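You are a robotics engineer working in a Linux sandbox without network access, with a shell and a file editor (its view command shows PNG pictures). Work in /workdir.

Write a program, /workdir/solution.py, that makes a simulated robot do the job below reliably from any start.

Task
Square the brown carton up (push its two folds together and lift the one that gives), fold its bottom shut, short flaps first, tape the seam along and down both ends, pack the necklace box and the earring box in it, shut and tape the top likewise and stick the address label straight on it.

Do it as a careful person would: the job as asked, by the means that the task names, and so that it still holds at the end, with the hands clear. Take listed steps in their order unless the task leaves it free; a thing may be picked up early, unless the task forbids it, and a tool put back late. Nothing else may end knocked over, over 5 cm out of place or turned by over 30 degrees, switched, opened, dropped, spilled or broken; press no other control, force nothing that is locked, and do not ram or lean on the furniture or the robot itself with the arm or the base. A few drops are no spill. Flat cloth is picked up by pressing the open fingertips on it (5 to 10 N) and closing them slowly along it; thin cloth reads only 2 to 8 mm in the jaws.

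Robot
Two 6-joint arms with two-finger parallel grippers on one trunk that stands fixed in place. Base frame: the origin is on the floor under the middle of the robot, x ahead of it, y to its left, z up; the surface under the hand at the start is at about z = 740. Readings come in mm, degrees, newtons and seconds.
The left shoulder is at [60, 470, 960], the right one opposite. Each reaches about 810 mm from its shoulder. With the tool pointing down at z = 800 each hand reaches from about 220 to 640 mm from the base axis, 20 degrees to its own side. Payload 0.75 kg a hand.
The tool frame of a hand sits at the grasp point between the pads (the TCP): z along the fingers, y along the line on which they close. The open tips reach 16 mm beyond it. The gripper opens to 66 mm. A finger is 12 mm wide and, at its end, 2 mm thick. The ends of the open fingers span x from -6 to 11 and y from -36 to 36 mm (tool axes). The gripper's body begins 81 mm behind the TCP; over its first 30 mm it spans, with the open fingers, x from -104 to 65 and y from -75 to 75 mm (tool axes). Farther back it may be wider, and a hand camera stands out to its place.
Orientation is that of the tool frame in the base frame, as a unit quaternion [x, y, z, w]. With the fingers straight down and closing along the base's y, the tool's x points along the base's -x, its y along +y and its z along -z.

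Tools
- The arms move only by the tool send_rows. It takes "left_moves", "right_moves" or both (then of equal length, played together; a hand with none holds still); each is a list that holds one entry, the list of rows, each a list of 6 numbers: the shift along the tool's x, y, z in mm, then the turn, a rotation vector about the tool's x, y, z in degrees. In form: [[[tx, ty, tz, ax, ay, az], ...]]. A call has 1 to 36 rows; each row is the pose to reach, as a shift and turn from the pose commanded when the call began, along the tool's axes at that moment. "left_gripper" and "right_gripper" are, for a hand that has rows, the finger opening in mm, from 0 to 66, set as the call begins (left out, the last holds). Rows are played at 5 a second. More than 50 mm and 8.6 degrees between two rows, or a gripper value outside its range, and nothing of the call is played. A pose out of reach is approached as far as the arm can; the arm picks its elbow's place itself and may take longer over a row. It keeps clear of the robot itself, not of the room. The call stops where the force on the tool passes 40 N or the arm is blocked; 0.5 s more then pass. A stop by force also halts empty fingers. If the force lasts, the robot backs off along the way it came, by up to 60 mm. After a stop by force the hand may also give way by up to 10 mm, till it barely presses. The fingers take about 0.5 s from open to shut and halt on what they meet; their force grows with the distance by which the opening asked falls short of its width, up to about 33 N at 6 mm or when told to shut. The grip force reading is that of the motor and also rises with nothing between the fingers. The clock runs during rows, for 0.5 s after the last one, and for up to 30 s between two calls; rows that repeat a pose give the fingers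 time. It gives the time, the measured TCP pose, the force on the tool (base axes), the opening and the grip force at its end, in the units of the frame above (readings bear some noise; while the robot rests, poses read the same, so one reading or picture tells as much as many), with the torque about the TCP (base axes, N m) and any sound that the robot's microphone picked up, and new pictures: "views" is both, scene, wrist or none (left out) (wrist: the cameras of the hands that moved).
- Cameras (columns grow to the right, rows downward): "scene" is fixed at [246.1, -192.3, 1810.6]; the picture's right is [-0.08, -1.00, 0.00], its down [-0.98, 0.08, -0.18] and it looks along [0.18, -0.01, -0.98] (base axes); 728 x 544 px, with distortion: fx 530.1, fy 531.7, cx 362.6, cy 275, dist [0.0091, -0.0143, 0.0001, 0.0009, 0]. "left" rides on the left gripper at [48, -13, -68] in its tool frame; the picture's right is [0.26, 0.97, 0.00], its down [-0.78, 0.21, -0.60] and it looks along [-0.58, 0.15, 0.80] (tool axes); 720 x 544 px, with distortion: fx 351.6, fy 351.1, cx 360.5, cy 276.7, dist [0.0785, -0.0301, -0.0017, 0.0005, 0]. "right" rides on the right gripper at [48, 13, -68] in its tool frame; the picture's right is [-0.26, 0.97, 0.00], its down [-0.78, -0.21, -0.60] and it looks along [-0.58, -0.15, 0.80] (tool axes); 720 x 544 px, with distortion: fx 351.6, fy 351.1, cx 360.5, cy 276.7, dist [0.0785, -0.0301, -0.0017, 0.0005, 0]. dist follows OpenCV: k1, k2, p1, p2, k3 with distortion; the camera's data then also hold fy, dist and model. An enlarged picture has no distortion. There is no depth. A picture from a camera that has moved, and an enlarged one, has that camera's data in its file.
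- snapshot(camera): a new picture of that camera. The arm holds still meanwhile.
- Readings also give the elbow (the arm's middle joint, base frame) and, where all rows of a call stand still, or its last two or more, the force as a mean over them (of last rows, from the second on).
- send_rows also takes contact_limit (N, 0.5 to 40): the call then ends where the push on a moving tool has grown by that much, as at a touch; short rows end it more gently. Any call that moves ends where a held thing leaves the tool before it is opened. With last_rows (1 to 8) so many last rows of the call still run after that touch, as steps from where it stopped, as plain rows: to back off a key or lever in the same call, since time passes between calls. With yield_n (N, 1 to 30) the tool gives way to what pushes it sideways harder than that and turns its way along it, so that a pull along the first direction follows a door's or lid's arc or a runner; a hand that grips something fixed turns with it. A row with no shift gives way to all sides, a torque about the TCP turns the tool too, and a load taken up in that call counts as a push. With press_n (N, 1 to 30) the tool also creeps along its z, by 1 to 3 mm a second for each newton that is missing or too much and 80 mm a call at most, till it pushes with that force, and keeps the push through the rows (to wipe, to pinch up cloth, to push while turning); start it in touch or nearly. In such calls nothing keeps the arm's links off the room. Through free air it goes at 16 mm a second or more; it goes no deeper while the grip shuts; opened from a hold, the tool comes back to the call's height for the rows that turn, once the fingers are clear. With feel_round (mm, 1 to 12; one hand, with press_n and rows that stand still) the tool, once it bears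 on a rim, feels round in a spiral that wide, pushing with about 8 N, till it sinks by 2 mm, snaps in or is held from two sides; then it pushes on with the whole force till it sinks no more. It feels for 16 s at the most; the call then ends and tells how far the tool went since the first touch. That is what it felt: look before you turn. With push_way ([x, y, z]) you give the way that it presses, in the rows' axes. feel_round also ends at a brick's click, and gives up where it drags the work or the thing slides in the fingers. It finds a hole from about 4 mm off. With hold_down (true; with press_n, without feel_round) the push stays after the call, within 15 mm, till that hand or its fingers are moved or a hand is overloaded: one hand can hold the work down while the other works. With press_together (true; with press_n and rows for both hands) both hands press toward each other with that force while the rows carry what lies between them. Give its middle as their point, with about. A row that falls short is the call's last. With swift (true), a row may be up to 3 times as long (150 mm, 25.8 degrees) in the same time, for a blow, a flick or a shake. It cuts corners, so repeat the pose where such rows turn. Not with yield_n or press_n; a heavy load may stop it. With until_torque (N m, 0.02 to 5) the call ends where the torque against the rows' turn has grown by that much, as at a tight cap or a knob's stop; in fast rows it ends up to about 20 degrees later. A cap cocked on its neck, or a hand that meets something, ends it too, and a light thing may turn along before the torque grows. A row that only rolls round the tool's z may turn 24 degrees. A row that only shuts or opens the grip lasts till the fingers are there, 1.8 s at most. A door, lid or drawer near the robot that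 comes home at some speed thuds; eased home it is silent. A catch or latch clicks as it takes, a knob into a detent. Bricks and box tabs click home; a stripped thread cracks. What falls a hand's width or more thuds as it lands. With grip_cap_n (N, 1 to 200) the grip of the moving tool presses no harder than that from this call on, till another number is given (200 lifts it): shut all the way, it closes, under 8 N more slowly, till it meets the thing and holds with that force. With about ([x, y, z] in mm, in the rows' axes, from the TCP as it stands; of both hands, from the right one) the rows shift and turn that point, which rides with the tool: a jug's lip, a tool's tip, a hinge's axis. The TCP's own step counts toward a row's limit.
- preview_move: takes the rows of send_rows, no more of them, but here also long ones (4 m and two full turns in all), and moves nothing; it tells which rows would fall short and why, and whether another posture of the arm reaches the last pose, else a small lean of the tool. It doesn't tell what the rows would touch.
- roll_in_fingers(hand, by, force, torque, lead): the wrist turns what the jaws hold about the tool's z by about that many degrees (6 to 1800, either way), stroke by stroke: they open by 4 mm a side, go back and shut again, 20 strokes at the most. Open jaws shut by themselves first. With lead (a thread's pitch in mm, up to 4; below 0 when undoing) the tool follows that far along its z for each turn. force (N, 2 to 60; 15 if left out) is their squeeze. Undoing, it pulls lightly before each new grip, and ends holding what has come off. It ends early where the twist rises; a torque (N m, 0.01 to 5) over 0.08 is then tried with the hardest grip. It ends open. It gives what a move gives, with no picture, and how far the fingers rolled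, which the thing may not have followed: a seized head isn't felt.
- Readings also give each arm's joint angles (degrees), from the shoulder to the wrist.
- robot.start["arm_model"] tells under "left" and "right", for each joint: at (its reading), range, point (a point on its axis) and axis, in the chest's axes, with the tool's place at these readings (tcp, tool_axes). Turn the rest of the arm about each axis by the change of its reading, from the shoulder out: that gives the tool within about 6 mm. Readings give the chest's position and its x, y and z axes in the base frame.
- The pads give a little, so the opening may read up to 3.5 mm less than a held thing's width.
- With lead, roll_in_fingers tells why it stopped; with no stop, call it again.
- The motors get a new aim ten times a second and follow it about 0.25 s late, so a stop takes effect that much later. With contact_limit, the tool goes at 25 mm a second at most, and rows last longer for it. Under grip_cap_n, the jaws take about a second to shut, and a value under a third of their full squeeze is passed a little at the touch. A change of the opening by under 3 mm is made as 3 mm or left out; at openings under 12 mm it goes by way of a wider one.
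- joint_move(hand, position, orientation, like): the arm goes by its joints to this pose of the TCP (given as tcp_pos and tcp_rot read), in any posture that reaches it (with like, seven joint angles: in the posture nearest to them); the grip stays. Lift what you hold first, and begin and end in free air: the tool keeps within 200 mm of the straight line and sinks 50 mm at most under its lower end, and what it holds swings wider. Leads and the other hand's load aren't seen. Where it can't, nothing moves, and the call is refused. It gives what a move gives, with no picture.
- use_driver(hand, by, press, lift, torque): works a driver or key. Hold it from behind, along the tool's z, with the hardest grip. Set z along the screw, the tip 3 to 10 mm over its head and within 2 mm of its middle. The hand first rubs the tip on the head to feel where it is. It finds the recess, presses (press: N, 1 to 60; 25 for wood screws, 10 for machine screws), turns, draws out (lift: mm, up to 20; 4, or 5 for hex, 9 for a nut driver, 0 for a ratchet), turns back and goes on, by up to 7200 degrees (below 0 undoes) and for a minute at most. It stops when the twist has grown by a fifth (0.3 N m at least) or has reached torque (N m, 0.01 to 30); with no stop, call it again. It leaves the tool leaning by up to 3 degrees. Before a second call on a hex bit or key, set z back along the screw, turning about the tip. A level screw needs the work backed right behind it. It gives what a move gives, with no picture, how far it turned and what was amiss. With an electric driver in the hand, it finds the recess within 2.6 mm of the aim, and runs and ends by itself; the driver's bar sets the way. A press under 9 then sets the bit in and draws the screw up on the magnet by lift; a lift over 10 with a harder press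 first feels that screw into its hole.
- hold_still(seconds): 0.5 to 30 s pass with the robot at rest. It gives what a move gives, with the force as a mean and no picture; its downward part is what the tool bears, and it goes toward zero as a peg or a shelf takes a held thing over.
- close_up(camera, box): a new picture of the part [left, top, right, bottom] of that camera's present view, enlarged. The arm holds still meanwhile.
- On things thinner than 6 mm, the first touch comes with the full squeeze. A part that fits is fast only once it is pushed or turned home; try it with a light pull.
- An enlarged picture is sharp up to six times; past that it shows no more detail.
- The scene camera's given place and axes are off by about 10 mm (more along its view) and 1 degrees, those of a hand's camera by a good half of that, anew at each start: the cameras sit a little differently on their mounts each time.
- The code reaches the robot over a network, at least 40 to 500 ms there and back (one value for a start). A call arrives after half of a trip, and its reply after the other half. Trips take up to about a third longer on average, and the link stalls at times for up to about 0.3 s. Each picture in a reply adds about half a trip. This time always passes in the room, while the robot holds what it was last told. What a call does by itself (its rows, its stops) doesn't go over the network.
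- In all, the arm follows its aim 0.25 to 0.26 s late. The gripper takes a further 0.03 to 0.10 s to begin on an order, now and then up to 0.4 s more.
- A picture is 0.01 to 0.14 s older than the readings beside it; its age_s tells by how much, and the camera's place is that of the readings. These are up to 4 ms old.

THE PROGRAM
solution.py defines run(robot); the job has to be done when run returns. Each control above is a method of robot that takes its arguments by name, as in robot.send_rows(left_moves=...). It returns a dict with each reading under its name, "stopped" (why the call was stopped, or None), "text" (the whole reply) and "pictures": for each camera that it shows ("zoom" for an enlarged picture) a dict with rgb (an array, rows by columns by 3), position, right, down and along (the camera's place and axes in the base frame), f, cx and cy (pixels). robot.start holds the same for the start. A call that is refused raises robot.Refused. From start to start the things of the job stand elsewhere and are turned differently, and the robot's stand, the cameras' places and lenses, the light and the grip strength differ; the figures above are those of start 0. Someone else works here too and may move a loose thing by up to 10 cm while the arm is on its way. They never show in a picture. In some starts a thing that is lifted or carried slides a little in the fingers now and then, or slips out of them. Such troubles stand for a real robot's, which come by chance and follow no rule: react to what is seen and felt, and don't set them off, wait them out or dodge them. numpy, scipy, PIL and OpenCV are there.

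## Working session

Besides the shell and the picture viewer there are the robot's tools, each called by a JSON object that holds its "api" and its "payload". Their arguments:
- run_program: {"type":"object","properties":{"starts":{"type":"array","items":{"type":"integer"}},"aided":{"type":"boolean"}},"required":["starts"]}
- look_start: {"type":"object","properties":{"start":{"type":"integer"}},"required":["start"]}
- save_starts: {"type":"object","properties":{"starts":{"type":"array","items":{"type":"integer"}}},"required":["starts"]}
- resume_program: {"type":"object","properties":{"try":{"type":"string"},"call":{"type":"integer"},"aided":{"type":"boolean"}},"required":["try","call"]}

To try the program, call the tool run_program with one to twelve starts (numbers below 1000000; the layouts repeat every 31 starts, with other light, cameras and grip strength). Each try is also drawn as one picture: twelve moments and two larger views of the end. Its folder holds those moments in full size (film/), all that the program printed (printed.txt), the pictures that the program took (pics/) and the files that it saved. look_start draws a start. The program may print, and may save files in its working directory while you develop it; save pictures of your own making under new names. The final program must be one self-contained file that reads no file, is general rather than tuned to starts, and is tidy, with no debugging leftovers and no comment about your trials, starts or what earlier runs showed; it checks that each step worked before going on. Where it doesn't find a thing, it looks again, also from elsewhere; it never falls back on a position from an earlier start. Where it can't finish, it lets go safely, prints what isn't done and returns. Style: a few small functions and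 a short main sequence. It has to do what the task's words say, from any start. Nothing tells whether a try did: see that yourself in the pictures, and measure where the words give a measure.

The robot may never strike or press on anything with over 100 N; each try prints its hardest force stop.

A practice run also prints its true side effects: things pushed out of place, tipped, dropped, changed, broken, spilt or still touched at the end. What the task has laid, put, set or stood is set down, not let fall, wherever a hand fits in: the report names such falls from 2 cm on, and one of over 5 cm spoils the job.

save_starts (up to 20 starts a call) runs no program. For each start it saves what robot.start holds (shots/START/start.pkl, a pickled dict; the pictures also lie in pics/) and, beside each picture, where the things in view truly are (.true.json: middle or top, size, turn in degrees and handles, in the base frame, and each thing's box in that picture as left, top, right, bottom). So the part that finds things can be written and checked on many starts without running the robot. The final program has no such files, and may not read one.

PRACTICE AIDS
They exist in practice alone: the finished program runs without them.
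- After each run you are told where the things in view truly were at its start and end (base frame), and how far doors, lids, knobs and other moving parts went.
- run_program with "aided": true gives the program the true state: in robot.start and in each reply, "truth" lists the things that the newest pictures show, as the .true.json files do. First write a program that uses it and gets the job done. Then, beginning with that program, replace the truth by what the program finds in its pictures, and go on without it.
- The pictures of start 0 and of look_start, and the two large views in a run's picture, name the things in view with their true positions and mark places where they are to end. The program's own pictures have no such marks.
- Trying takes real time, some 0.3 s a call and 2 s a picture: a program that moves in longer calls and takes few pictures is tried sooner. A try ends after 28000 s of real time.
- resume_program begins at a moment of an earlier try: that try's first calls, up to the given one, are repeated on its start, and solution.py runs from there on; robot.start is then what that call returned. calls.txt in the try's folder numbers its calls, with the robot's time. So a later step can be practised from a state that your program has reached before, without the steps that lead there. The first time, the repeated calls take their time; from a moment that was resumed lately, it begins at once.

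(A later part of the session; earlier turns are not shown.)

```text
truly, parts that move: brown carton left bottom flap turns from 90 (shut) to 0 (open) degrees: 0 at the start, -0.7 to 159.5 on the way, 89.7 at the end; brown carton back bottom flap turns from 90 (shut) to 0 (open) degrees: 0 at the start, -3.7 to 90.5 on the way, 90 at the end; brown carton front bottom flap turns from 90 (shut) to 0 (open) degrees: 0 at the start, -2.4 to 90.5 on the way, 90 at the end; brown carton back wall turns from 90 (shut) to 0 (open) degrees: 178 at the start, 45 to 178 on the way, 92.2 at the end; brown carton left wall turns from 90 (shut) to 0 (open) degrees: 2 at the start, 2 to 135 on the way, 87.8 at the end; brown carton back top flap turns from 90 (shut) to 0 (open) degrees: 0 at the start, -36.1 to 90.5 on the way, 90.3 at the end; brown carton left top flap turns from 90 (shut) to 0 (open) degrees: 0 at the start, -0.6 to 143.9 on the way, 90 at the end; brown carton front top flap turns from 90 (shut) to 0 (open) degrees: 0 at the start, -39.7 to 90.4 on the way, 90.3 at the end
  call 149 ['square_up', 'leave', '_logged_measure', 'measure']
Trying again: the carton is not seen.
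  STOP 530s call 203 stopped in row 9 (right hand): the force on the tool passed its limit at 40 N (the reading
  call 205 ['square_up', 'follow', 'follow', 'play']
Trying again: stopped in row 9 (right hand): the force on the tool passed its limit at 40 N (the readings are from after the stop).
  STOP 881s call 334 stopped in row 2 (right hand): the held thing left the tool; the commanded pose is now the
ALL STEPS RAN
calls 790 robot s 2062 real s 5516 cpu 711 MB 729

start 27: the program ran to its end; ended at 1594 s after 653 calls; force stops 0; side effects: none; picture: runs/092_start27/film.png
truly, at the start (base frame, mm): brown carton middle [416.0, -67.0, 742.0], turned -83.0 degrees; necklace box middle [344.0, 121.0, 755.0], turned 130.0 degrees; brown carton inside top [372.0, -73.0, 818.0], turned -83.0 degrees; earring box middle [309.0, 247.0, 757.0], turned 113.0 degrees; address label middle [514.0, 252.0, 815.0], turned -120.0 degrees; brown carton left bottom flap middle [328.0, -48.0, 748.0], turned to 0.0 degrees (shut 90.0, open 0.0); brown carton front bottom flap middle [328.0, -79.0, 742.0], turned to 0.0 degrees (shut 90.0, open 0.0); brown carton left wall middle [412.0, -37.0, 748.0], turned to 2.0 degrees (shut 90.0, open 0.0); brown carton back bottom flap middle [348.0, -227.0, 751.0], turned to 0.0 degrees (shut 90.0, open 0.0); label feeder middle [547.0, 233.0, 777.0], turned -120.0 degrees; brown carton left top flap middle [497.0, -26.0, 748.0], turned to 0.0 degrees (shut 90.0, open 0.0); brown carton back wall middle [436.0, -216.0, 751.0], turned to 178.0 degrees (shut 90.0, open 0.0); brown carton front top flap middle [504.0, -56.0, 742.0], turned to 0.0 degrees (shut 90.0, open 0.0); brown carton back top flap middle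 [524.0, -204.0, 751.0], turned to 0.0 degrees (shut 90.0, open 0.0); duster middle [385.0, 552.0, 760.0], its own corners [[372.0, 571.0, 741.0], [334.0, 480.0, 746.0], [440.0, 491.0, 741.0], [441.0, 662.0, 741.0]], 18% lying open; carton leaflet middle [697.0, -99.0, 873.0], turned -81.0 degrees
truly, at the end (base frame, mm): brown carton middle [464.0, 25.0, 792.0], turned -51.0 degrees; address label middle [434.0, 3.0, 845.0], turned -141.0 degrees
truly, parts that move: brown carton left bottom flap turns from 90 (shut) to 0 (open) degrees: 0 at the start, 0 to 159.1 on the way, 89.7 at the end; brown carton front bottom flap turns from 90 (shut) to 0 (open) degrees: 0 at the start, -2.2 to 90.7 on the way, 90 at the end; brown carton left wall turns from 90 (shut) to 0 (open) degrees: 2 at the start, 2 to 135 on the way, 89.2 at the end; brown carton back bottom flap turns from 90 (shut) to 0 (open) degrees: 0 at the start, -4.2 to 90.8 on the way, 90 at the end; brown carton left top flap turns from 90 (shut) to 0 (open) degrees: 0 at the start, 0 to 159.7 on the way, 96.9 at the end; brown carton back wall turns from 90 (shut) to 0 (open) degrees: 178 at the start, 45 to 178 on the way, 90.8 at the end; brown carton front top flap turns from 90 (shut) to 0 (open) degrees: 0 at the start, -36.5 to 90.5 on the way, 90.4 at the end; brown carton back top flap turns from 90 (shut) to 0 (open) degrees: 0 at the start, -39.3 to 90.5 on the way, 90.4 at the end
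  STOP 490s call 206 stopped in row 2 (right hand): the held thing left the tool; the commanded pose is now the
ALL STEPS RAN
calls 653 robot s 1589 real s 3863 cpu 375 MB 393

start 30: the program ran to its end; ended at 2048 s after 845 calls; force stops 1, the hardest at 40 N; side effects: none; picture: runs/092_start30/film.png
truly, at the start (base frame, mm): brown carton middle [423.0, -121.0, 742.0], turned -80.0 degrees; necklace box middle [436.0, 101.0, 755.0], turned 70.0 degrees; brown carton inside top [379.0, -129.0, 818.0], turned -80.0 degrees; earring box middle [419.0, 248.0, 757.0], turned 75.0 degrees; address label middle [538.0, 160.0, 815.0], turned -90.0 degrees; brown carton left bottom flap middle [334.0, -107.0, 748.0], turned to 0.0 degrees (shut 90.0, open 0.0); brown carton front bottom flap middle [336.0, -137.0, 742.0], turned to 0.0 degrees (shut 90.0, open 0.0); brown carton left wall middle [418.0, -92.0, 748.0], turned to 2.0 degrees (shut 90.0, open 0.0); brown carton back bottom flap middle [362.0, -285.0, 751.0], turned to 0.0 degrees (shut 90.0, open 0.0); brown carton back wall middle [450.0, -269.0, 751.0], turned to 178.0 degrees (shut 90.0, open 0.0); brown carton left top flap middle [501.0, -76.0, 748.0], turned to 0.0 degrees (shut 90.0, open 0.0); brown carton front top flap middle [510.0, -105.0, 742.0], turned to 0.0 degrees (shut 90.0, open 0.0); label feeder middle [576.0, 160.0, 777.0], turned -90.0 degrees; brown carton back top flap middle [537.0, -253.0, 751.0], turned to 0.0 degrees (shut 90.0, open 0.0); duster middle [386.0, 452.0, 760.0], its own corners [[372.0, 471.0, 741.0], [335.0, 380.0, 746.0], [440.0, 390.0, 741.0], [442.0, 562.0, 741.0]], 18% lying open
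truly, at the end (base frame, mm): brown carton middle [452.0, 10.0, 792.0], turned -51.0 degrees; address label middle [421.0, -17.0, 845.0], turned -142.0 degrees
truly, parts that move: brown carton left bottom flap turns from 90 (shut) to 0 (open) degrees: 0 at the start, 0 to 158.2 on the way, 89.7 at the end; brown carton front bottom flap turns from 90 (shut) to 0 (open) degrees: 0 at the start, -2.3 to 90.5 on the way, 90 at the end; brown carton left wall turns from 90 (shut) to 0 (open) degrees: 2 at the start, 2 to 135 on the way, 87.8 at the end; brown carton back bottom flap turns from 90 (shut) to 0 (open) degrees: 0 at the start, -3.7 to 90.5 on the way, 90 at the end; brown carton back wall turns from 90 (shut) to 0 (open) degrees: 178 at the start, 45 to 178 on the way, 92.2 at the end; brown carton left top flap turns from 90 (shut) to 0 (open) degrees: 0 at the start, 0 to 158.2 on the way, 96 at the end; brown carton front top flap turns from 90 (shut) to 0 (open) degrees: 0 at the start, -32.5 to 90.5 on the way, 90.4 at the end; brown carton back top flap turns from 90 (shut) to 0 (open) degrees: 0 at the start, -38 to 90.4 on the way, 90.3 at the end
  STOP 654s call 281 stopped in row 2 (right hand): the held thing left the tool; the commanded pose is now the
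  STOP 697s call 296 stopped in row 2 (right hand): the held thing left the tool; the commanded pose is now the
  STOP 1407s call 575 stopped in row 2 (right hand): the held thing left the tool; the commanded pose is now the
  STOP 1607s call 649 stopped in row 2 (right hand): the force on the tool passed its limit at 40 N (the reading
  call 651 ['tape_near_half', 'settle', 'settle', 'play']
Trying again: stopped in row 2 (right hand): the force on the tool passed its limit at 40 N (the readings are from after the stop).
ALL STEPS RAN
calls 845 robot s 2042 real s 5011 cpu 485 MB 397

start 4: the program ran to its end; ended at 2018 s after 714 calls; force stops 0; side effects: none; picture: runs/092_start4/film.png
truly, at the start (base frame, mm): brown carton middle [374.0, -121.0, 742.0], turned -64.0 degrees; necklace box middle [346.0, 95.0, 755.0], turned -117.0 degrees; brown carton inside top [335.0, -141.0, 818.0], turned -64.0 degrees; earring box middle [353.0, 212.0, 757.0], turned 83.0 degrees; address label middle [524.0, 168.0, 815.0], turned -75.0 degrees; brown carton left wall middle [361.0, -94.0, 748.0], turned to 2.0 degrees (shut 90.0, open 0.0); brown carton left bottom flap middle [285.0, -132.0, 748.0], turned to 0.0 degrees (shut 90.0, open 0.0); label feeder middle [561.0, 179.0, 777.0], turned -75.0 degrees; brown carton back wall middle [441.0, -255.0, 751.0], turned to 178.0 degrees (shut 90.0, open 0.0); brown carton front bottom flap middle [295.0, -161.0, 742.0], turned to 0.0 degrees (shut 90.0, open 0.0); brown carton left top flap middle [437.0, -56.0, 748.0], turned to 0.0 degrees (shut 90.0, open 0.0); brown carton front top flap middle [454.0, -82.0, 742.0], turned to 0.0 degrees (shut 90.0, open 0.0); brown carton back bottom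 flap middle [362.0, -295.0, 751.0], turned to 0.0 degrees (shut 90.0, open 0.0); brown carton back top flap middle [521.0, -216.0, 751.0], turned to 0.0 degrees (shut 90.0, open 0.0); duster middle [386.0, 452.0, 760.0], its own corners [[372.0, 471.0, 741.0], [335.0, 380.0, 746.0], [440.0, 390.0, 741.0], [442.0, 562.0, 741.0]], 18% lying open; carton leaflet middle [764.0, -111.0, 873.0], turned -86.0 degrees
truly, at the end (base frame, mm): brown carton middle [455.0, 14.0, 792.0], turned -50.0 degrees; address label middle [422.0, -12.0, 845.0], turned -140.0 degrees
truly, parts that move: brown carton left wall turns from 90 (shut) to 0 (open) degrees: 2 at the start, 2 to 135 on the way, 87.7 at the end; brown carton left bottom flap turns from 90 (shut) to 0 (open) degrees: 0 at the start, 0 to 161.9 on the way, 89.7 at the end; brown carton back wall turns from 90 (shut) to 0 (open) degrees: 178 at the start, 45 to 178 on the way, 92.3 at the end; brown carton front bottom flap turns from 90 (shut) to 0 (open) degrees: 0 at the start, -2.3 to 90.5 on the way, 90 at the end; brown carton left top flap turns from 90 (shut) to 0 (open) degrees: 0 at the start, 0 to 143.7 on the way, 90.8 at the end; brown carton front top flap turns from 90 (shut) to 0 (open) degrees: 0 at the start, -39.6 to 90.4 on the way, 90.3 at the end; brown carton back bottom flap turns from 90 (shut) to 0 (open) degrees: 0 at the start, -3.4 to 90.4 on the way, 90 at the end; brown carton back top flap turns from 90 (shut) to 0 (open) degrees: 0 at the start, -37.1 to 90.6 on the way, 90.4 at the end
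  STOP 549s call 202 stopped in row 2 (right hand): the held thing left the tool; the commanded pose is now the
  STOP 596s call 217 stopped in row 2 (right hand): the held thing left the tool; the commanded pose is now the
  STOP 1343s call 475 stopped in row 2 (right hand): the held thing left the tool; the commanded pose is now the
  call 548 ['shut_top', 'shut_and_tape', 'tape_far_half']
Trying again: the tape does not hold the flaps.
ALL STEPS RAN
calls 714 robot s 2010 real s 4680 cpu 414 MB 397

start 9: the program ran to its end; ended at 1947 s after 741 calls; force stops 0; side effects: none; picture: runs/092_start9/film.png
truly, at the start (base frame, mm): brown carton middle [569.0, -182.0, 742.0], turned -143.0 degrees; necklace box middle [382.0, 223.0, 755.0], turned 133.0 degrees; brown carton inside top [542.0, -147.0, 818.0], turned -143.0 degrees; earring box middle [421.0, 62.0, 757.0], turned -75.0 degrees; address label middle [602.0, 90.0, 815.0], turned -97.0 degrees; brown carton back bottom flap middle [395.0, -200.0, 751.0], turned to 0.0 degrees (shut 90.0, open 0.0); brown carton right bottom flap middle [374.0, -221.0, 744.0], turned to -0.0 degrees (shut 90.0, open 0.0); brown carton back wall middle [448.0, -272.0, 751.0], turned to 178.0 degrees (shut 90.0, open 0.0); brown carton back top flap middle [501.0, -343.0, 751.0], turned to 0.0 degrees (shut 90.0, open 0.0); brown carton front bottom flap middle [516.0, -111.0, 742.0], turned to 0.0 degrees (shut 90.0, open 0.0); brown carton left bottom flap middle [542.0, -96.0, 748.0], turned to 0.0 degrees (shut 90.0, open 0.0); brown carton left wall middle [593.0, -165.0, 748.0], turned to 2.0 degrees (shut 90.0, open 0.0); brown carton front top flap middle [622.0, -254.0, 742.0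], turned to 0.0 degrees (shut 90.0, open 0.0); brown carton left top flap middle [643.0, -233.0, 748.0], turned to 0.0 degrees (shut 90.0, open 0.0); label feeder middle [640.0, 85.0, 777.0], turned -97.0 degrees; duster middle [436.0, 402.0, 760.0], its own corners [[422.0, 421.0, 741.0], [385.0, 330.0, 746.0], [490.0, 340.0, 741.0], [492.0, 512.0, 741.0]], 18% lying open
truly, at the end (base frame, mm): brown carton middle [454.0, 18.0, 792.0], turned -51.0 degrees; address label middle [420.0, -8.0, 845.0], turned -141.0 degrees
truly, parts that move: brown carton back bottom flap turns from 90 (shut) to 0 (open) degrees: 0 at the start, -4 to 90.8 on the way, 90 at the end; brown carton right bottom flap turns from 90 (shut) to 0 (open) degrees: -0 at the start, -0 to 162.9 on the way, 89.7 at the end; brown carton back wall turns from 90 (shut) to 0 (open) degrees: 178 at the start, 45 to 178 on the way, 91.2 at the end; brown carton back top flap turns from 90 (shut) to 0 (open) degrees: 0 at the start, -36.4 to 90.3 on the way, 90.2 at the end; brown carton front bottom flap turns from 90 (shut) to 0 (open) degrees: 0 at the start, -2.4 to 90.7 on the way, 90 at the end; brown carton left bottom flap turns from 90 (shut) to 0 (open) degrees: 0 at the start, 0 to 161.4 on the way, 89.7 at the end; brown carton left wall turns from 90 (shut) to 0 (open) degrees: 2 at the start, 2 to 135 on the way, 88.8 at the end; brown carton front top flap turns from 90 (shut) to 0 (open) degrees: 0 at the start, -39.1 to 90.3 on the way, 90.3 at the end
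  STOP 580s call 219 stopped in row 2 (right hand): the held thing left the tool; the commanded pose is now the
  call 423 ['pack_boxes', 'pack_item', 'pick_item']
Trying again: the necklace box has moved.
  call 455 ['pack_boxes', 'pack_item', 'pick_item']
Trying again: the necklace box has moved.
  STOP 1472s call 561 stopped in row 2 (right hand): the held thing left the tool; the commanded pose is now the
ALL STEPS RAN
calls 741 robot s 1941 real s 4509 cpu 436 MB 397

start 11: the program ran to its end; ended at 1134 s after 489 calls; force stops 5, the hardest at 40 N; side effects: tape gun is still touched; picture: runs/092_start11/film.png
truly, at the start (base frame, mm): brown carton middle [473.0, -54.0, 742.0], turned -85.0 degrees; necklace box middle [465.0, 184.0, 755.0], turned 28.0 degrees; brown carton inside top [429.0, -58.0, 818.0], turned -85.0 degrees; earring box middle [421.0, 330.0, 757.0], turned 130.0 degrees; address label middle [647.0, 123.0, 815.0], turned -95.0 degrees; brown carton left bottom flap middle [386.0, -32.0, 748.0], turned to 0.0 degrees (shut 90.0, open 0.0); brown carton front bottom flap middle [385.0, -62.0, 742.0], turned to 0.0 degrees (shut 90.0, open 0.0); brown carton back bottom flap middle [399.0, -211.0, 751.0], turned to 0.0 degrees (shut 90.0, open 0.0); brown carton left wall middle [470.0, -24.0, 748.0], turned to 2.0 degrees (shut 90.0, open 0.0); brown carton back wall middle [487.0, -203.0, 751.0], turned to 178.0 degrees (shut 90.0, open 0.0); brown carton left top flap middle [555.0, -16.0, 748.0], turned to 0.0 degrees (shut 90.0, open 0.0); brown carton front top flap middle [562.0, -46.0, 742.0], turned to 0.0 degrees (shut 90.0, open 0.0); brown carton back top flap middle [576.0, -195.0, 751.0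], turned to 0.0 degrees (shut 90.0, open 0.0)
truly, at the end (base frame, mm): brown carton middle [360.0, -131.0, 866.0], turned -47.0 degrees; necklace box middle [481.0, 282.0, 755.0], turned 134.0 degrees; brown carton inside top [416.0, -79.0, 911.0], turned -47.0 degrees; earring box middle [421.0, 330.0, 757.0], turned 130.0 degrees; address label middle [647.0, 123.0, 815.0], turned -95.0 degrees; brown carton left bottom flap middle [371.0, -32.0, 911.0], turned to 92.9 degrees (shut 90.0, open 0.0); red tape gun middle [555.0, -240.0, 1014.0], turned 134.0 degrees; brown carton front bottom flap middle [388.0, -106.0, 917.0], turned to 90.4 degrees (shut 90.0, open 0.0); brown carton left wall middle [346.0, -3.0, 866.0], turned to 87.4 degrees (shut 90.0, open 0.0); brown carton back bottom flap middle [449.0, -58.0, 917.0], turned to 90.4 degrees (shut 90.0, open 0.0); brown carton back wall middle [477.0, -32.0, 866.0], turned to 92.6 degrees (shut 90.0, open 0.0); brown carton right bottom flap middle [467.0, -131.0, 911.0], turned to 93.9 degrees (shut 90.0, open 0.0); brown carton left top flap middle [346.0, -3.0, 782.0], turned to 0.0 degrees (shut 90.0, open 0.0); brown carton right wall middle [491.0, -160.0, 866.0], turned to 87.4 degrees (shut 90.0, open 0.0); brown carton back top flap middle [477.0, -32.0, 778.0], turned to 1.0 degrees (shut 90.0, open 0.0); brown carton right top flap middle [491.0, -160.0, 782.0], turned to -0.0 degrees (shut 90.0, open 0.0)
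truly, parts that move: brown carton left bottom flap turns from 90 (shut) to 0 (open) degrees: 0 at the start, 0 to 172 on the way, 92.9 at the end; brown carton front bottom flap turns from 90 (shut) to 0 (open) degrees: 0 at the start, -2.1 to 90.4 on the way, 90.4 at the end; brown carton back bottom flap turns from 90 (shut) to 0 (open) degrees: 0 at the start, -3.5 to 90.4 on the way, 90.4 at the end; brown carton left wall turns from 90 (shut) to 0 (open) degrees: 2 at the start, 2 to 135 on the way, 87.4 at the end; brown carton back wall turns from 90 (shut) to 0 (open) degrees: 178 at the start, 45 to 178 on the way, 92.6 at the end; brown carton left top flap turns from 90 (shut) to 0 (open) degrees: 0 at the start, 0 to 0 on the way, 0 at the end; brown carton front top flap turns from 90 (shut) to 0 (open) degrees: 0 at the start, -0.3 to 1.5 on the way, 0.2 at the end; brown carton back top flap turns from 90 (shut) to 0 (open) degrees: 0 at the start, -0.5 to 1.9 on the way, 1 at the end
  STOP 472s call 201 stopped in row 2 (right hand): the held thing left the tool; the commanded pose is now the
  STOP 474s call 203 stopped (right hand): the held thing left the tool; the commanded pose is now the measured
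  STOP 620s call 256 stopped in row 8 (right hand): the force on the tool passed its limit at 40 N (the reading
  call 258 ['go', 'follow', 'follow', 'play']
Trying again: stopped in row 8 (right hand): the force on the tool passed its limit at 40 N (the readings are from after the stop).
  STOP 776s call 323 stopped in row 6 (right hand): the force on the tool passed its limit at 40 N (the reading
  call 325 ['go', 'follow', 'follow', 'play']
Trying again: stopped in row 6 (right hand): the force on the tool passed its limit at 40 N (the readings are from after the stop).
  STOP 936s call 391 stopped in row 4 (right hand): the force on the tool passed its limit at 40 N (the reading
  call 393 ['go', 'follow', 'follow', 'play']
Trying again: stopped in row 4 (right hand): the force on the tool passed its limit at 40 N (the readings are from after the stop).
  STOP 1123s call 474 stopped in row 3 (right hand): the force on the tool passed its limit at 40 N (the reading
  call 476 ['go', 'follow', 'follow', 'play']
Trying again: stopped in row 3 (right hand): the force on the tool passed its limit at 40 N (the readings are from after the stop).
  STOP 1131s call 484 stopped in row 5 (right hand): the force on the tool passed its limit at 40 N (the reading
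  call 486 ['go', 'follow', 'follow', 'play']
FAILED 3 fold and tape the bottom Trouble('stopped in row 5 (right hand): the force on the tool passed its limit at 40 N (the readings are from after the stop)')
calls 489 robot s 1133 real s 2894 cpu 265 MB 392
```

```bash
cd /workdir; for s in 12 22 21; do echo "== $s"; grep -n "SQUARE_UP\|  sq \|plan square_up\|TROUBLE\|DRAG_FLAT\|square_up" runs/092_start$s/log.txt | cut -c1-170 | head -42; done
```

```text
== 12
21:97 219s DRAG_FLAT
26:112 254s SQUARE_UP
27:112 254s     plan square_up l 7 (0,)
28:112 254s     plan square_up r 20 ()
29:118 271s   F17 engage<square_up carton [ 463. -270.  -91.] q0.39 s2.0 rls err [-0.8 -1.  -0.1] yaw 0.3 tilt 0 shear 2/2.0 flaps [0, 0, 0, 0]/[0, 0, 0, 0]
30:120 278s     sq 2.0 [465.0, -194.0, 742.0] le[-5.5  2.3 -5.2] re[-0.3 -0.5  0.2]
31:122 279s     sq 2.0 [465.0, -193.0, 742.0] le[-6.5  0.  -3.9] re[-1.4  0.5 -0.1]
32:124 284s     sq 2.0 [468.0, -193.0, 751.0] le[-3.  -0.1 -3.5] re[-3.6 -1.7 -1.7]
33:126 286s     sq 2.0 [468.0, -197.0, 742.0] le[-8.7 -5.4 -1.9] re[-1.8  6.9 -2.1]
34:128 290s     sq 2.0 [468.0, -197.0, 742.0] le[-8.9 -4.8 -3. ] re[-0.9  2.1 -0.9]
35:130 292s     sq 2.0 [468.0, -197.0, 742.0] le[-8.9 -4.7 -3.2] re[ 0.3 -0.3 -4.3]
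36:133 300s     sq 2.0 [468.0, -197.0, 742.0] le[-1.7  1.6 -2.6] re[-4.2 -8.6 -8.4]
37:136 308s     sq 2.0 [468.0, -197.0, 742.0] le[-1.8  2.3 -0.7] re[-0.1 -1.1 -5.7]
38:146 323s   F19 leave<square_up carton [ 467. -273.  -90.] q0.39 s2.2 rlsrls err [-1.  -1.1 -0.2] yaw -0.1 tilt 0 shear 2/None flaps [0, 0, 0, 0]/[-, -, -, -]
39:146 323s SQUARE_UP
40:146 323s     plan square_up l 6 (0,)
41:146 323s     plan square_up r 20 ()
42:152 352s   F20 engage<square_up carton [ 467. -273.  -90.] q0.38 s2.0 rls err [-1.1 -1.5 -0.1] yaw -0.1 tilt 0 shear 2/2.0 flaps [0, 0, 0, 0]/[0, 0, 0, 0]
43:154 358s     sq 2.0 [468.0, -197.0, 742.0] le[-4.7  2.  -5.8] re[ 1.  -0.2  0.9]
44:159 362s     sq 2.0 [468.0, -197.0, 742.0] le[-5.7  0.8 -5. ] re[1.7 0.9 0.3]
45:161 366s     sq 2.0 [465.0, -202.0, 742.0] le[-13.1  -8.9  -0.9] re[-4.6 12.7  0.9]
46:163 369s     sq 2.0 [465.0, -202.0, 742.0] le[-9.5 -5.6 -2.6] re[ 0.3  7.  -1.3]
47:165 373s     sq 2.0 [465.0, -202.0, 742.0] le[-9.  -4.6 -3.6] re[-1.   2.6  1. ]
48:167 374s     sq 2.0 [465.0, -202.0, 742.0] le[-9.  -4.4 -3.9] re[-0.   0.6 -2. ]
49:170 382s     sq 2.0 [465.0, -202.0, 742.0] le[-4.8  2.5 -2.8] re[-2.5 -7.1 -5.3]
50:173 391s     sq 2.0 [465.0, -202.0, 742.0] le[-4.4  2.8 -0.5] re[ 1.3 -2.3 -1.9]
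51:183 405s   F22 leave<square_up carton [ 466. -278.  -89.] q0.40 s2.2 rlsrls err [-0.7 -1.5 -0.2] yaw -0.5 tilt 0 shear 2/None flaps [0, 0, 0, 0]/[-, -, -, -]
52:183 405s SQUARE_UP
53:183 405s     plan square_up l 7 (0,)
54:183 405s     plan square_up r 20 ()
55:189 434s   F23 engage<square_up carton [ 466. -278.  -89.] q0.38 s1.9 rls err [-1.2 -1.5 -0.1] yaw -0.5 tilt 0 shear 2/2.0 flaps [0, 0, 0, 0]/[0, 0, 0, 0]
56:191 441s     sq 2.0 [465.0, -202.0, 742.0] le[-5.6  2.8 -6.6] re[ 3.3 -0.8  2.3]
57:196 445s     sq 2.0 [466.0, -202.0, 742.0] le[-5.4  0.6 -4.4] re[-1.5  1.2 -1.1]
58:198 450s     sq 2.0 [467.0, -202.0, 751.0] le[-1.8  0.4 -4.2] re[-4.8 -1.6 -1.2]
59:200 452s     sq 2.1 [470.0, -198.0, 769.0] le[-0.6  1.8 -4.7] re[  1.3 -16.4   1.6]
60:203 456s TROUBLE Trouble('stopped in row 9 (right hand): the force on the tool passed its limit at 40 N (the readings are from after the stop)') ['square_carton:2203',
72:230 536s SQUARE_UP
73:230 536s     plan square_up l 6 (0,)
74:230 536s     plan square_up r 20 ()
75:236 586s   F32 engage<square_up carton [ 476. -278.  -88.] q0.37 s2.0 rls err [-1.3 -2.1 -0.1] yaw -0.6 tilt 0 shear 2/2.0 flaps [0, 0, 0, 0]/[0, 0, 0, 0]
76:238 592s     sq 2.0 [474.0, -201.0, 742.0] le[-1.3 -0.  -0.7] re[ 0.9 -1.4  2.5]
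77:242 596s     sq 2.0 [474.0, -201.0, 742.0] le[-3.2 -1.7 -1.3] re[ 0.2  1.4 -0.5]
== 22
21:98 244s DRAG_FLAT
26:113 281s SQUARE_UP
27:113 281s     plan square_up l 14 (0,)
28:113 281s     plan square_up r 18 ()
29:118 297s   F17 engage<square_up carton [ 457. -178.  -89.] q0.46 s2.0 rls err [-3.   0.8 -0.1] yaw 0.3 tilt 0 shear 2/2.0 flaps [0, 0, 0, 0]/[0, 0, 0, 0]
30:120 305s     sq 2.0 [459.0, -104.0, 742.0] le[-3.8  0.3  1.1] re[-2.7  0.  -0.7]
31:125 310s     sq 2.0 [459.0, -104.0, 742.0] le[-2.2 -0.1  0.8] re[-1.1 -0.3 -1. ]
32:127 315s     sq 2.0 [460.0, -104.0, 753.0] le[-0.8 -2.2  0.9] re[ 4.7 -3.6  3.8]
33:129 318s     sq 2.0 [465.0, -97.0, 770.0] le[3.6 0.8 0.8] re[  9.5 -17.1   4.5]
34:131 322s     sq 2.5 [460.0, -81.0, 810.0] le[-1.5 -3.6  0.9] re[ 16.  -16.6  14.6]
35:133 324s     sq 2.5 [460.0, -82.0, 809.0] le[-1.5 -3.5  0.9] re[ 15.9 -18.5  12.8]
36:136 333s     sq 2.0 [462.0, 104.0, 780.0] le[-3.  -0.2 -3.2] re[ 0.3 -8.9 -7.5]
37:139 342s     sq 2.0 [462.0, 104.0, 742.0] le[-3.   0.1 -1.3] re[ 1.2  0.1 -1.1]
38:149 357s   F19 leave<square_up carton [368. -76. -91.] q0.26 s2.5 rlsrls err [ -93.8 -142.9   -0.2] yaw 0.4 tilt 0 shear 60/None flaps [0, 0, 0, 0]/[-, -, -, -]
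39:149 357s TROUBLE Lost('the carton is not seen') ['square_carton:2203', 'square_up:1617', 'leave:1325', '_logged_measure:2417', 'measure:1251']
49:171 376s DRAG_FLAT
54:186 488s SQUARE_UP
55:186 488s     plan square_up l 13 (0,)
56:186 488s     plan square_up r 15 ()
57:191 506s   F29 engage<square_up carton [ 466. -179.  -89.] q0.45 s2.0 rls err [-3.2  0.  -0.1] yaw 0.5 tilt 0 shear 2/2.0 flaps [0, 0, 0, 0]/[0, 0, -1, 0]
58:193 514s     sq 2.0 [469.0, -104.0, 742.0] le[-0.8  0.3  1.1] re[-2.6  0.3 -1.8]
59:198 519s     sq 2.0 [469.0, -104.0, 742.0] le[0.5 0.4 1.2] re[-1.8  0.2 -0.6]
60:200 524s     sq 2.0 [471.0, -105.0, 752.0] le[ 1.8 -1.4  0.9] re[ 1.9 -2.7  2.1]
61:202 527s     sq 2.0 [474.0, -98.0, 770.0] le[4.5 0.9 0.8] re[  6.7 -17.7   3. ]
62:205 532s TROUBLE Trouble('stopped in row 9 (right hand): the force on the tool passed its limit at 40 N (the readings are from after the stop)') ['square_carton:2203',
71:224 554s DRAG_FLAT
76:239 618s SQUARE_UP
77:239 618s     plan square_up l 14 (0,)
78:239 618s     plan square_up r 13 ()
79:244 636s   F36 engage<square_up carton [ 469. -177.  -89.] q0.46 s2.0 rls err [-3.2  0.1 -0.1] yaw 0.2 tilt 0 shear 2/2.0 flaps [0, 0, 0, 0]/[0, -1, 0, 1]
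80:246 644s     sq 2.0 [471.0, -102.0, 742.0] le[-1.7  1.3  1.1] re[-2.5  0.3 -1.2]
81:251 649s     sq 2.0 [471.0, -102.0, 742.0] le[0.2 0.5 1.2] re[-1.3  0.1 -0.1]
82:253 654s     sq 2.0 [472.0, -102.0, 752.0] le[ 1.1 -0.9  0.9] re[ 1.8 -2.5  1.7]
83:255 657s     sq 2.0 [476.0, -94.0, 769.0] le[5.1 2.4 1.1] re[  8.6 -16.2   3.3]
84:257 661s     sq 90.3 [474.0, -102.0, 743.0] le[3.9 1.2 1.2] re[1.7 0.1 3.3]
85:259 663s     sq 90.3 [474.0, -102.0, 743.0] le[3.9 1.  1.2] re[2.2 0.2 2.9]
86:262 672s     sq 135.0 [478.0, -104.0, 742.0] le[ 0.2  0.5 -0.1] re[ 5.8 -9.7 13.4]
87:265 681s     sq 113.8 [473.0, -112.0, 742.0] le[-0.1  1.2  1.3] re[-0.6  0.5 -0.1]
88:272 697s   F37 leave<square_up carton [ 470. -109.  -88.] q0.58 s2.8 rls err [-3.4  3.4 -0.2] yaw 0.6 tilt 0 shear 90/None flaps [0, 0, 0, 0]/[0, -1, -, -]
== 21
21:103 296s DRAG_FLAT
26:117 337s SQUARE_UP
27:117 337s     plan square_up l -3 (24,)
28:117 337s     plan square_up r 20 ()
29:122 351s   F17 engage<square_up carton [ 412. -361.  -92.] q0.46 s2.2 rls err [ 3.5 -1.7 -0.1] yaw 0.1 tilt 0 shear 2/2.0 flaps [0, 0, 0, 0]/[0, 0, 0, 0]
30:124 360s     sq 2.0 [411.0, -285.0, 742.0] le[-1.2  3.1 -1.7] re[-0.6  0.2 -0.8]
31:129 367s     sq 2.0 [411.0, -286.0, 742.0] le[-1.1  1.6 -1. ] re[ 0.6 -1.  -0.6]
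32:132 373s TROUBLE Trouble('stopped in row 9 (left hand): the force on the tool passed its limit at 40 N (the readings are from after the stop)') ['square_carton:2203', 
41:152 396s SQUARE_UP
42:152 396s     plan square_up l -3 (24,)
43:152 396s     plan square_up r 20 ()
44:157 430s   F22 engage<square_up carton [ 414. -363.  -92.] q0.47 s2.2 rls err [ 3.8 -1.5 -0.1] yaw 0.5 tilt 0 shear 2/2.0 flaps [0, 0, 0, 0]/[0, 0, 0, 0]
45:159 440s     sq 2.0 [413.0, -287.0, 742.0] le[-0.7  1.5 -1.5] re[ 0.7 -0.4  0.7]
46:164 446s     sq 2.0 [414.0, -289.0, 742.0] le[-0.1  1.5 -1. ] re[-0.9 -1.6 -1.9]
47:167 452s TROUBLE Trouble('stopped in row 8 (left hand): the force on the tool passed its limit at 40 N (the readings are from after the stop)') ['square_carton:2203', 
56:187 475s SQUARE_UP
57:187 475s TROUBLE NoWay('the left hand has no room to work') ['square_carton:2203', 'square_up:1599', 'engage:1301', 'planner:1597', '_logged_plan:2429', '__init__:502'
66:201 507s SQUARE_UP
67:201 507s TROUBLE NoWay('the left hand has no room to work') ['square_carton:2203', 'square_up:1599', 'engage:1301', 'planner:1597', '_logged_plan:2429', '__init__:502'
76:215 542s SQUARE_UP
77:215 542s TROUBLE NoWay('the left hand has no room to work') ['square_carton:2203', 'square_up:1599', 'engage:1301', 'planner:1597', '_logged_plan:2429', '__init__:502'
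```

```bash
cd /workdir; for s in 3 7 8 15 27 30 4 9 11; do echo "== $s"; grep  "  sq \|plan square_up l\|engage<square_up" runs/092_start$s/log.txt | cut -c1-130 | head -6; done
```

```text
== 3
205 457s     plan square_up l 7 (0,)
211 474s   F27 engage<square_up carton [ 465. -281.  -90.] q0.42 s1.9 rls err [-2.2 -3.6 12.8] yaw 0.0 tilt 0 shear 12/2.0 flaps [
213 481s     sq 2.0 [467.0, -202.0, 742.0] le[-0.6  1.   2.1] re[ 0.8 -0.8  1.3]
218 486s     sq 2.0 [466.0, -204.0, 742.0] le[1.4 1.6 2.4] re[1.3 2.1 1. ]
220 488s     sq 2.0 [462.0, -213.0, 742.0] le[-8.  -9.8  4.3] re[-3.2 13.1  0.5]
222 491s     sq 2.0 [462.0, -214.0, 742.0] le[-5.9 -6.5  2.2] re[-4.   6.6 -1. ]
== 7
116 281s     plan square_up l 13 (0,)
121 298s   F17 engage<square_up carton [ 462. -179.  -90.] q0.51 s1.9 rls err [-5.7 -2.1 -0.1] yaw -0.7 tilt 0 shear 2/2.0 flaps [
123 305s     sq 2.0 [467.0, -102.0, 742.0] le[-3.6  0.5 -1.6] re[-2.5 -1.1 -2.7]
127 309s     sq 2.0 [467.0, -102.0, 742.0] le[-3.   0.4 -1.2] re[ 1.1 -1.1  1.2]
129 314s     sq 2.0 [470.0, -102.0, 752.0] le[ 1.7 -0.1 -1.1] re[ 2.7 -3.6  1.7]
131 317s     sq 2.0 [474.0, -97.0, 769.0] le[ 4.5  1.9 -1.5] re[  8.8 -18.8   3.4]
== 8
173 421s     plan square_up l 6 (0,)
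178 436s   F26 engage<square_up carton [ 465. -289.  -90.] q0.57 s2.1 rls err [-3.   1.4 -0.1] yaw 0.7 tilt 0 shear 2/2.0 flaps [0
180 445s     sq 2.0 [469.0, -215.0, 742.0] le[-0.4  0.8  1. ] re[ 0.6 -0.1  0.4]
185 451s     sq 2.0 [469.0, -214.0, 742.0] le[0.7 0.7 1. ] re[-0.7  0.6  0.6]
187 456s     sq 13.7 [469.0, -215.0, 743.0] le[2.5 0.6 0.9] re[-3.2  0.3  0.5]
189 459s     sq 40.3 [470.0, -215.0, 742.0] le[ 2.6 -0.2  0.8] re[-0.5  0.4  1.3]
== 15
114 291s     plan square_up l 14 (0,)
119 308s   F17 engage<square_up carton [ 448. -191.  -90.] q0.48 s1.8 rls err [-4.6 -2.9 -0.1] yaw -0.5 tilt 0 shear 2/2.0 flaps [
121 317s     sq 2.0 [453.0, -113.0, 742.0] le[-1.2  0.  -2. ] re[-1.8 -0.9 -1.9]
126 323s     sq 2.0 [452.0, -115.0, 742.0] le[-0.6 -1.6 -0.9] re[ 1.2 -0.5  0.8]
128 328s     sq 2.0 [455.0, -114.0, 751.0] le[ 2.1 -1.5 -1.1] re[ 1.6 -2.2  0.9]
130 331s     sq 38.9 [455.0, -114.0, 743.0] le[ 3.4 -0.5 -1.9] re[ 1.3 -0.2  0.8]
== 27
104 242s     plan square_up l 14 (0,)
110 258s   F15 engage<square_up carton [ 428. -143.  -83.] q0.58 s2.0 rls err [ 1.8 -1.4 -0.1] yaw -0.0 tilt 0 shear 2/2.0 flaps [
112 265s     sq 2.0 [416.0, -67.0, 742.0] le[-0.1  1.1 -1.1] re[-1.3 -0.5 -1.3]
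117 269s     sq 2.0 [416.0, -67.0, 742.0] le[-1.7 -0.3 -0.3] re[-0.2 -0.8  0.1]
119 274s     sq 15.8 [417.0, -70.0, 742.0] le[ 2.1 -2.9 -0.5] re[ 2.6 -2.4  2.1]
121 277s     sq 41.5 [417.0, -70.0, 742.0] le[ 2.7 -3.4  0.1] re[ 3.  -1.2  2.8]
== 30
119 267s     plan square_up l 14 (0,)
124 283s   F17 engage<square_up carton [ 447. -193.  -88.] q0.46 s1.9 rls err [-2.9  0.1 -0.1] yaw -0.1 tilt 0 shear 2/2.0 flaps [
126 290s     sq 2.0 [447.0, -118.0, 742.0] le[-3.3  2.1 -1.4] re[-1.  -0.6 -1.6]
131 295s     sq 2.0 [447.0, -119.0, 742.0] le[-2.6  0.5  0.1] re[ 1.  -0.6  1.7]
133 299s     sq 2.0 [445.0, -122.0, 742.0] le[ -5.6 -12.1   7.5] re[-3.  11.6  2.2]
135 302s     sq 2.0 [445.0, -122.0, 742.0] le[-3.4 -8.9  5.8] re[-1.2  4.9  1.1]
== 4
117 312s     plan square_up l 14 (0,)
122 330s   F17 engage<square_up carton [ 461. -180.  -90.] q0.48 s2.0 rls err [-0.2  4.9 -0.1] yaw 0.3 tilt 0 shear 2/2.0 flaps [0
124 338s     sq 2.0 [462.0, -110.0, 742.0] le[-2.8  0.2  1.4] re[-1.8 -0.8 -0.8]
129 345s     sq 2.0 [462.0, -110.0, 742.0] le[-2.4  0.4  1.4] re[1.5 0.8 1.7]
131 350s     sq 15.4 [463.0, -110.0, 742.0] le[ 2.2 -0.6  1.3] re[2.4 0.5 2.8]
133 354s     sq 40.7 [463.0, -111.0, 742.0] le[ 2.4 -1.1  1.3] re[2.4 0.2 2.8]
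== 9
134 345s     plan square_up l 6 (0,)
140 363s   F19 engage<square_up carton [ 465. -277.  -90.] q0.55 s2.0 rls err [ 1.2  2.  -0.1] yaw 0.8 tilt 0 shear 2/2.0 flaps [0
142 371s     sq 2.0 [465.0, -204.0, 742.0] le[-1.7  0.8 -0.2] re[ 0.  -0.4  1.3]
145 375s     sq 2.0 [464.0, -205.0, 742.0] le[-2.7  0.1 -0.6] re[ 0.5 -0.4 -0.2]
147 380s     sq 14.3 [466.0, -205.0, 742.0] le[ 1.3  0.7 -0.5] re[-3.4 -0.2 -0.6]
149 383s     sq 39.7 [467.0, -205.0, 742.0] le[ 2.1 -0.1 -0.7] re[ 0.4 -1.1 -0.1]
== 11
103 232s     plan square_up l 14 (0,)
108 244s   F15 engage<square_up carton [ 471. -128.  -85.] q0.49 s1.9 rls err [-9.4  0.  -0.1] yaw 0.5 tilt 0 shear 2/2.0 flaps [0
110 252s     sq 2.0 [473.0, -54.0, 742.0] le[-3.   2.  -1.3] re[-2.4 -1.5 -1.9]
115 256s     sq 2.0 [473.0, -54.0, 742.0] le[-2.7  0.6 -2.6] re[1.  0.5 0.4]
117 261s     sq 14.7 [473.0, -55.0, 742.0] le[ 0.5 -1.  -0.9] re[ 1.5 -0.9 -0.4]
119 263s     sq 40.4 [474.0, -56.0, 742.0] le[ 0.8 -0.9 -1.2] re[ 2.  -0.8  1. ]
```

```bash
cd /workdir; ls runs/092_start21; cat src/dv_hooks.py; sed -n 125,135p runs/092_start21/calls.txt | cut -c1-200; grep -h "square_up\|SQUARE" runs/090_start21/log.txt | cut -c1-170
```

```text
calls.txt
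cps.pkl
film
film.png
fits.pkl
log.txt
pics
printed.txt
solution.py
views.pkl
# ---- DEV HOOKS
import pickle, time, copy, traceback, os
np.set_printoptions(precision=1, suppress=True, linewidth=200)
class Log:
    def __init__(self, robot):
        self.robot = robot; self.start = robot.start; self.Refused = robot.Refused; self.n = 0; self.truth = {}; self.t = robot.start.get('t', 0); self.views = []
        self.took(robot.start)
    def took(self, r):
        if 'truth' in r: self.last = {t['name'].replace('brown carton ', ''): t for t in r['truth']}; self.truth.update(self.last)
        if r.get('t'): self.t = r['t']
    def __getattr__(self, name):
        def f(**kw):
            try: r = getattr(self.robot, name)(**kw)
            finally: self.n += 1
            self.took(r); self.reply = r
            if r.get('stopped'): print(f'  STOP {self.t:.0f}s call {self.n}', str(r['stopped'])[:90])
            if 'short' in r['text']: print(f'  SHORT {self.t:.0f}s call {self.n}', [l[:150] for l in r['text'].split('\n') if 'short' in l])
            return r
        return f
_view = Bot.view
def _logged_view(self, camera='scene', box=None):
    v = _view(self, camera, box); log = self.robot
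    if isinstance(log, Log):
        d = dict(vars(v)); d['rgb'] = None; d.update(truth=copy.deepcopy(getattr(log, 'last', {})), zoom=box is not None, call=log.n, tag=getattr(log, 'tag', ''), t=log.t)
        log.views.append(d); v.index = len(log.views)-1
    return v
Bot.view = _logged_view
def dump_views(log): pickle.dump(log.views, open('views.pkl', 'wb'))
125 362.2 s send_rows
126 363.7 s send_rows
127 365.1 s send_rows
128 366.6 s send_rows
129 367.1 s snapshot
130 370.2 s send_rows
131 371.4 s joint_move
132 372.7 s joint_move
133 373.2 s snapshot
134 374.0 s snapshot
135 374.7 s snapshot
117 342s SQUARE_UP
117 342s     plan square_up l -18 ()
117 342s     plan square_up r 25 ()
122 360s   F16 engage<square_up carton [ 452. -283.  -60.] q0.44 s2.3 rls err [ 4.  -1.6  2.5] yaw 0.4 tilt 0 shear 4/2.0 flaps [0, 0, 0, 0]/[0, 0, 0, 0]
145 420s   F18 leave<square_up carton [ 454. -282.  -59.] q0.49 s2.3 rlsrls err [ 6.3 -0.4 -0.2] yaw 0.6 tilt 0 shear 4/None flaps [0, 0, 0, 0]/[-, -, -, -]
145 420s SQUARE_UP
145 420s     plan square_up l -18 ()
145 420s     plan square_up r 25 ()
150 451s   F19 engage<square_up carton [ 452. -283.  -60.] q0.45 s2.3 rls err [ 4.1 -1.6  2.5] yaw 0.4 tilt 0 shear 4/2.0 flaps [0, 0, 0, 0]/[0, 0, 0, 0]
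173 510s   F21 leave<square_up carton [ 455. -282.  -59.] q0.47 s2.3 rlsrls err [ 6.7 -0.2 -0.2] yaw 0.6 tilt 0 shear 4/None flaps [0, 0, 0, 0]/[-, -, -, -]
173 510s SQUARE_UP
173 510s     plan square_up l -18 ()
173 510s     plan square_up r 25 ()
178 540s   F22 engage<square_up carton [ 452. -283.  -60.] q0.44 s2.2 rls err [ 4.3 -1.7  2.5] yaw 0.4 tilt 0 shear 4/2.0 flaps [0, 0, 0, 0]/[0, 0, 0, 0]
201 599s   F24 leave<square_up carton [ 454. -282.  -59.] q0.48 s2.3 rlsrls err [ 6.4 -0.4 -0.2] yaw 0.6 tilt 0 shear 4/None flaps [0, 0, 0, 0]/[-, -, -, -]
216 620s SQUARE_UP
216 620s     plan square_up l -18 ()
216 620s     plan square_up r 25 ()
221 659s   F29 engage<square_up carton [ 452. -284.  -60.] q0.46 s2.3 rls err [ 3.9 -2.1 -0.1] yaw 0.3 tilt 0 shear 2/2.0 flaps [0, 0, 0, 0]/[0, 0, 0, 0]
241 719s   F30 leave<square_up carton [ 419. -227.  -60.] q0.60 s2.2 rls err [ 5.2 -2.9 -0.2] yaw 0.2 tilt 0 shear 92/None flaps [0, 0, 0, 0]/[0, 0, 0, -]
```

```bash
cd /workdir; W=175 ./lg 092_start11 215 490 | grep -v "plan " | cut -c1-200 | head -90
```

```text
215 F27 e<shut_long_flaps [409 -82 -47] q0.67 s1.9 rls err [-8.6 0.3 -0.5] yaw 0.4 shear 87/87.4 flaps [94,0,94,0]/[94,0,94,0]
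217 HOLD_FLAPS
224 F28 e<hold_flaps [414 -77 -48] q0.59 s1.2 rls err [-6.1 3.3 -0.5] yaw -0.5 shear 88.5/87.5 flaps [96,45,96,92]/[94,40,93,86]
231 F29 l<hold_flaps [412 -79 -49] q0.67 s1.8 rls err [-6.2 1.2 -1.8] yaw -0.6 shear 88.5/87.5 flaps [90,92,90,92]/[94,90,93,90]
231 DRAG_GUN
234 F30 e<drag_gun tape g [584 -571 2] q0.71 s1.9 rs err [-10.8 0.6 1.1]
248 seat [-0.1 0 11.8] turn 6.7 q0.72 s1.2 err in gun [-3.8 4.9 -5.6] truth 44 84 [953,1265] F31
251 roll (15,64.25) rips 1 e [-4.9 -4.5 8.4] op 21.8
252 roll (15,64.25) rips 1 e [-5.5 -4.8 3.8] op 21.8
253 roll (100,64.25) rips 2 e [-5.9 -3.7 4.8] op 21.8
255 roll (120.5,42) rips 1 e [-1.5 -1.6 -4.9] op 22.9
258 TROUBLE Trouble('stopped in row 8 (right hand): the force on the tool passed its limit at 40 N (the readings are from after the stop)') ['shut_and_tape:2215','tape_far_hal
261 views 114 {'brown carton': ([360,-130,866],-48,90),'necklace box': ([481,282,755],134,0),'earring box': ([421,330,757],130,0),'red tape gun': ([547,-227,1013],131,91)}
261 RECOVER
270 F32 find<recover [405 -73 -47] q0.67 s2 ls err [-7.7 -0.8 -0.5] yaw 0.8 flaps [90,89,90,92]/[94,90,93,90]
271 F33 find<find_item earrin [411 331 40] q0.88 s0.8 s err [-9.9 0.6 0.2]
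271 packed earring box False (array([-285.3,285.5,-108.5]),87,0)
272 F34 find<find_item neckla [472 284 45] q0.92 s1 s err [-8.7 2 0.5]
272 packed necklace box False (array([-209.3,297 ,-110.5]),-89,0)
272 PUT_GUN_DOWN
281 F35 l<release_gun tape g [594 -558 4] q0.66 s2 ls no truth
281 BARE_ENDS
286 taped [48 0 52.2] True view 126
286 taped [108.5 0 28 ] False view 126
288 taped [-48 0 52.2] False view 127
288 TAPE_FAR_HALF
288 HOLD_FLAPS
293 F36 e<hold_flaps [405 -71 -47] q0.67 s2 rls err [-7.7 1.2 -0.5] yaw 1 shear 87/87.4 flaps [90,92,90,92]/[94,90,93,90]
298 F37 l<hold_flaps [405 -71 -46] q0.65 s2 rls err [-7.4 1.4 -1.5] yaw 1.5 shear 87/87.4 flaps [90,92,90,92]/[94,90,93,90]
298 DRAG_GUN
301 F38 e<drag_gun tape g [595 -564 4] q0.70 s1.9 rs err [-10.4 0.8 1 ]
315 seat [-1.7 -0 6.1] turn 5.6 q0.74 s1.2 err in gun [-4 5.4 -5.7] truth 48 85 [955,1267] F39
318 roll (15,64.25) rips 1 e [-1.6 -3.1 9.4] op 21.8
319 roll (15,64.25) rips 0 e [-2.7 -3.1 4 ] op 21.8
320 roll (100,64.25) rips 2 e [-3.6 -3.5 4.4] op 21.8
322 roll (120.5,47) rips 1 e [0.4 -4.1 -3.1] op 22.9
325 TROUBLE Trouble('stopped in row 6 (right hand): the force on the tool passed its limit at 40 N (the readings are from after the stop)') ['shut_and_tape:2215','tape_far_hal
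328 views 138 {'brown carton': ([354,-121,867],-48,90),'necklace box': ([481,282,755],134,0),'earring box': ([421,330,757],130,0),'red tape gun': ([544,-218,1024],130,89)}
328 RECOVER
337 F40 find<recover [404 -71 -46] q0.66 s2 ls err [-8.1 -0.6 -0.5] yaw 0.5 flaps [90,89,90,92]/[94,90,93,90]
338 F41 find<find_item earrin [411 331 40] q0.88 s0.8 s err [-9.9 0.6 0.2]
338 packed earring box False (array([-278.8,288.4,-108.5]),86,0)
339 F42 find<find_item neckla [472 284 45] q0.92 s1 s err [-8.7 2 0.5]
339 packed necklace box False (array([-202.7,298.9,-110.5]),-90,0)
339 PUT_GUN_DOWN
348 F43 l<release_gun tape g [588 -558 4] q0.67 s2 ls no truth
348 BARE_ENDS
353 taped [48 0 52.2] True view 150
353 taped [108.5 0 28 ] False view 150
355 taped [-48 0 52.2] False view 151
355 TAPE_FAR_HALF
355 HOLD_FLAPS
360 F44 e<hold_flaps [404 -69 -46] q0.68 s2.1 rls err [-8.2 1.5 -0.5] yaw 0.8 shear 87/87.4 flaps [90,92,90,92]/[94,90,93,90]
365 F45 l<hold_flaps [403 -69 -46] q0.65 s2 rls err [-7.3 -0.2 -2 ] yaw 0.8 shear 87/87.4 flaps [90,92,90,92]/[94,90,93,90]
365 DRAG_GUN
368 F46 e<drag_gun tape g [588 -564 4] q0.69 s1.9 rs err [-11 0.8 0.8]
383 seat [1.1 0 5.8] turn 3.5 q0.67 s1.2 err in gun [-3.9 5.4 -4.5] truth 54 87 [951,1261] F47
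386 roll (15,64.25) rips 1 e [-5.3 -2.7 5.7] op 21.8
387 roll (15,64.25) rips 0 e [-4.6 -3.3 4.7] op 21.9
388 roll (100,64.25) rips 3 e [-6.3 -3.1 1.2] op 22.6
390 roll (120.5,37) rips 1 e [-2.5 -3.1 0.9] op 22.9
393 TROUBLE Trouble('stopped in row 4 (right hand): the force on the tool passed its limit at 40 N (the readings are from after the stop)') ['shut_and_tape:2215','tape_far_hal
396 views 162 {'brown carton': ([352,-119,867],-47,90),'necklace box': ([481,282,755],134,0),'earring box': ([421,330,757],130,0),'red tape gun': ([543,-212,1018],132,91)}
396 RECOVER
405 F48 find<recover [402 -67 -46] q0.67 s1.9 ls err [-8 -0.8 -0.5] yaw -0.1 flaps [90,89,90,92]/[94,90,93,90]
406 F49 find<find_item earrin [411 331 40] q0.87 s0.8 s err [-9.9 0.6 0.2]
406 packed earring box False (array([-273.6,289 ,-108.5]),86,0)
407 F50 find<find_item neckla [472 284 45] q0.92 s1 s err [-8.7 2 0.5]
407 packed necklace box False (array([-197.4,299 ,-110.5]),-90,0)
407 PUT_GUN_DOWN
416 F51 l<release_gun tape g [588 -559 4] q0.67 s2 ls no truth
416 SLIDE_SHUT
422 F52 e<clasp [402 -67 -46] q0.68 s2.1 rls err [-8.1 -0.4 -0.5] yaw 0.2 shear 87/87.4 flaps [90,92,90,92]/[94,90,93,90]
434 F53 l<slide_shut [410 -80 -46] q0.68 s2.8 rls err [-7.8 2.1 -0.5] yaw 0.6 flaps [90,92,90,92]/[94,-,-,90]
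434 BARE_ENDS
439 taped [48 0 52.2] False view 180
441 taped [-48 0 52.2] False view 181
441 TAPE_FAR_HALF
441 HOLD_FLAPS
446 F54 e<hold_flaps [411 -80 -46] q0.67 s2 rls err [-7.3 1.6 -0.5] yaw 0.6 shear 87/87.4 flaps [90,92,90,92]/[94,90,93,90]
451 F55 l<hold_flaps [410 -79 -46] q0.63 s2 rls err [-7.4 2.1 -1.5] yaw 0.9 shear 87/87.4 flaps [90,92,90,90]/[94,90,93,90]
451 DRAG_GUN
454 F56 e<drag_gun tape g [587 -565 4] q0.69 s1.9 rs err [-10.6 0.4 1.8]
467 seat [0.5 0 7.1] turn 4.2 q0.73 s1.2 err in gun [-4.4 5.1 -5.3] truth 50 86 [953,1264] F57
470 roll (15,64.25) rips 1 e [-3.9 -2.9 7.1] op 21.8
471 roll (15,64.25) rips 1 e [-4.2 -5.6 1.6] op 22.1
472 roll (100,64.25) rips 2 e [-5 -4 0] op 22.3
476 TROUBLE Trouble('stopped in row 3 (right hand): the force on the tool passed its limit at 40 N (the readings are from after the stop)') ['shut_and_tape:2215','tape_far_hal
479 views 192 {'brown carton': ([359,-131,867],-47,90),'necklace box': ([481,282,755],134,0),'earring box': ([421,330,757],130,0),'red tape gun': ([553,-229,1030],132,87)}
479 RECOVER
```

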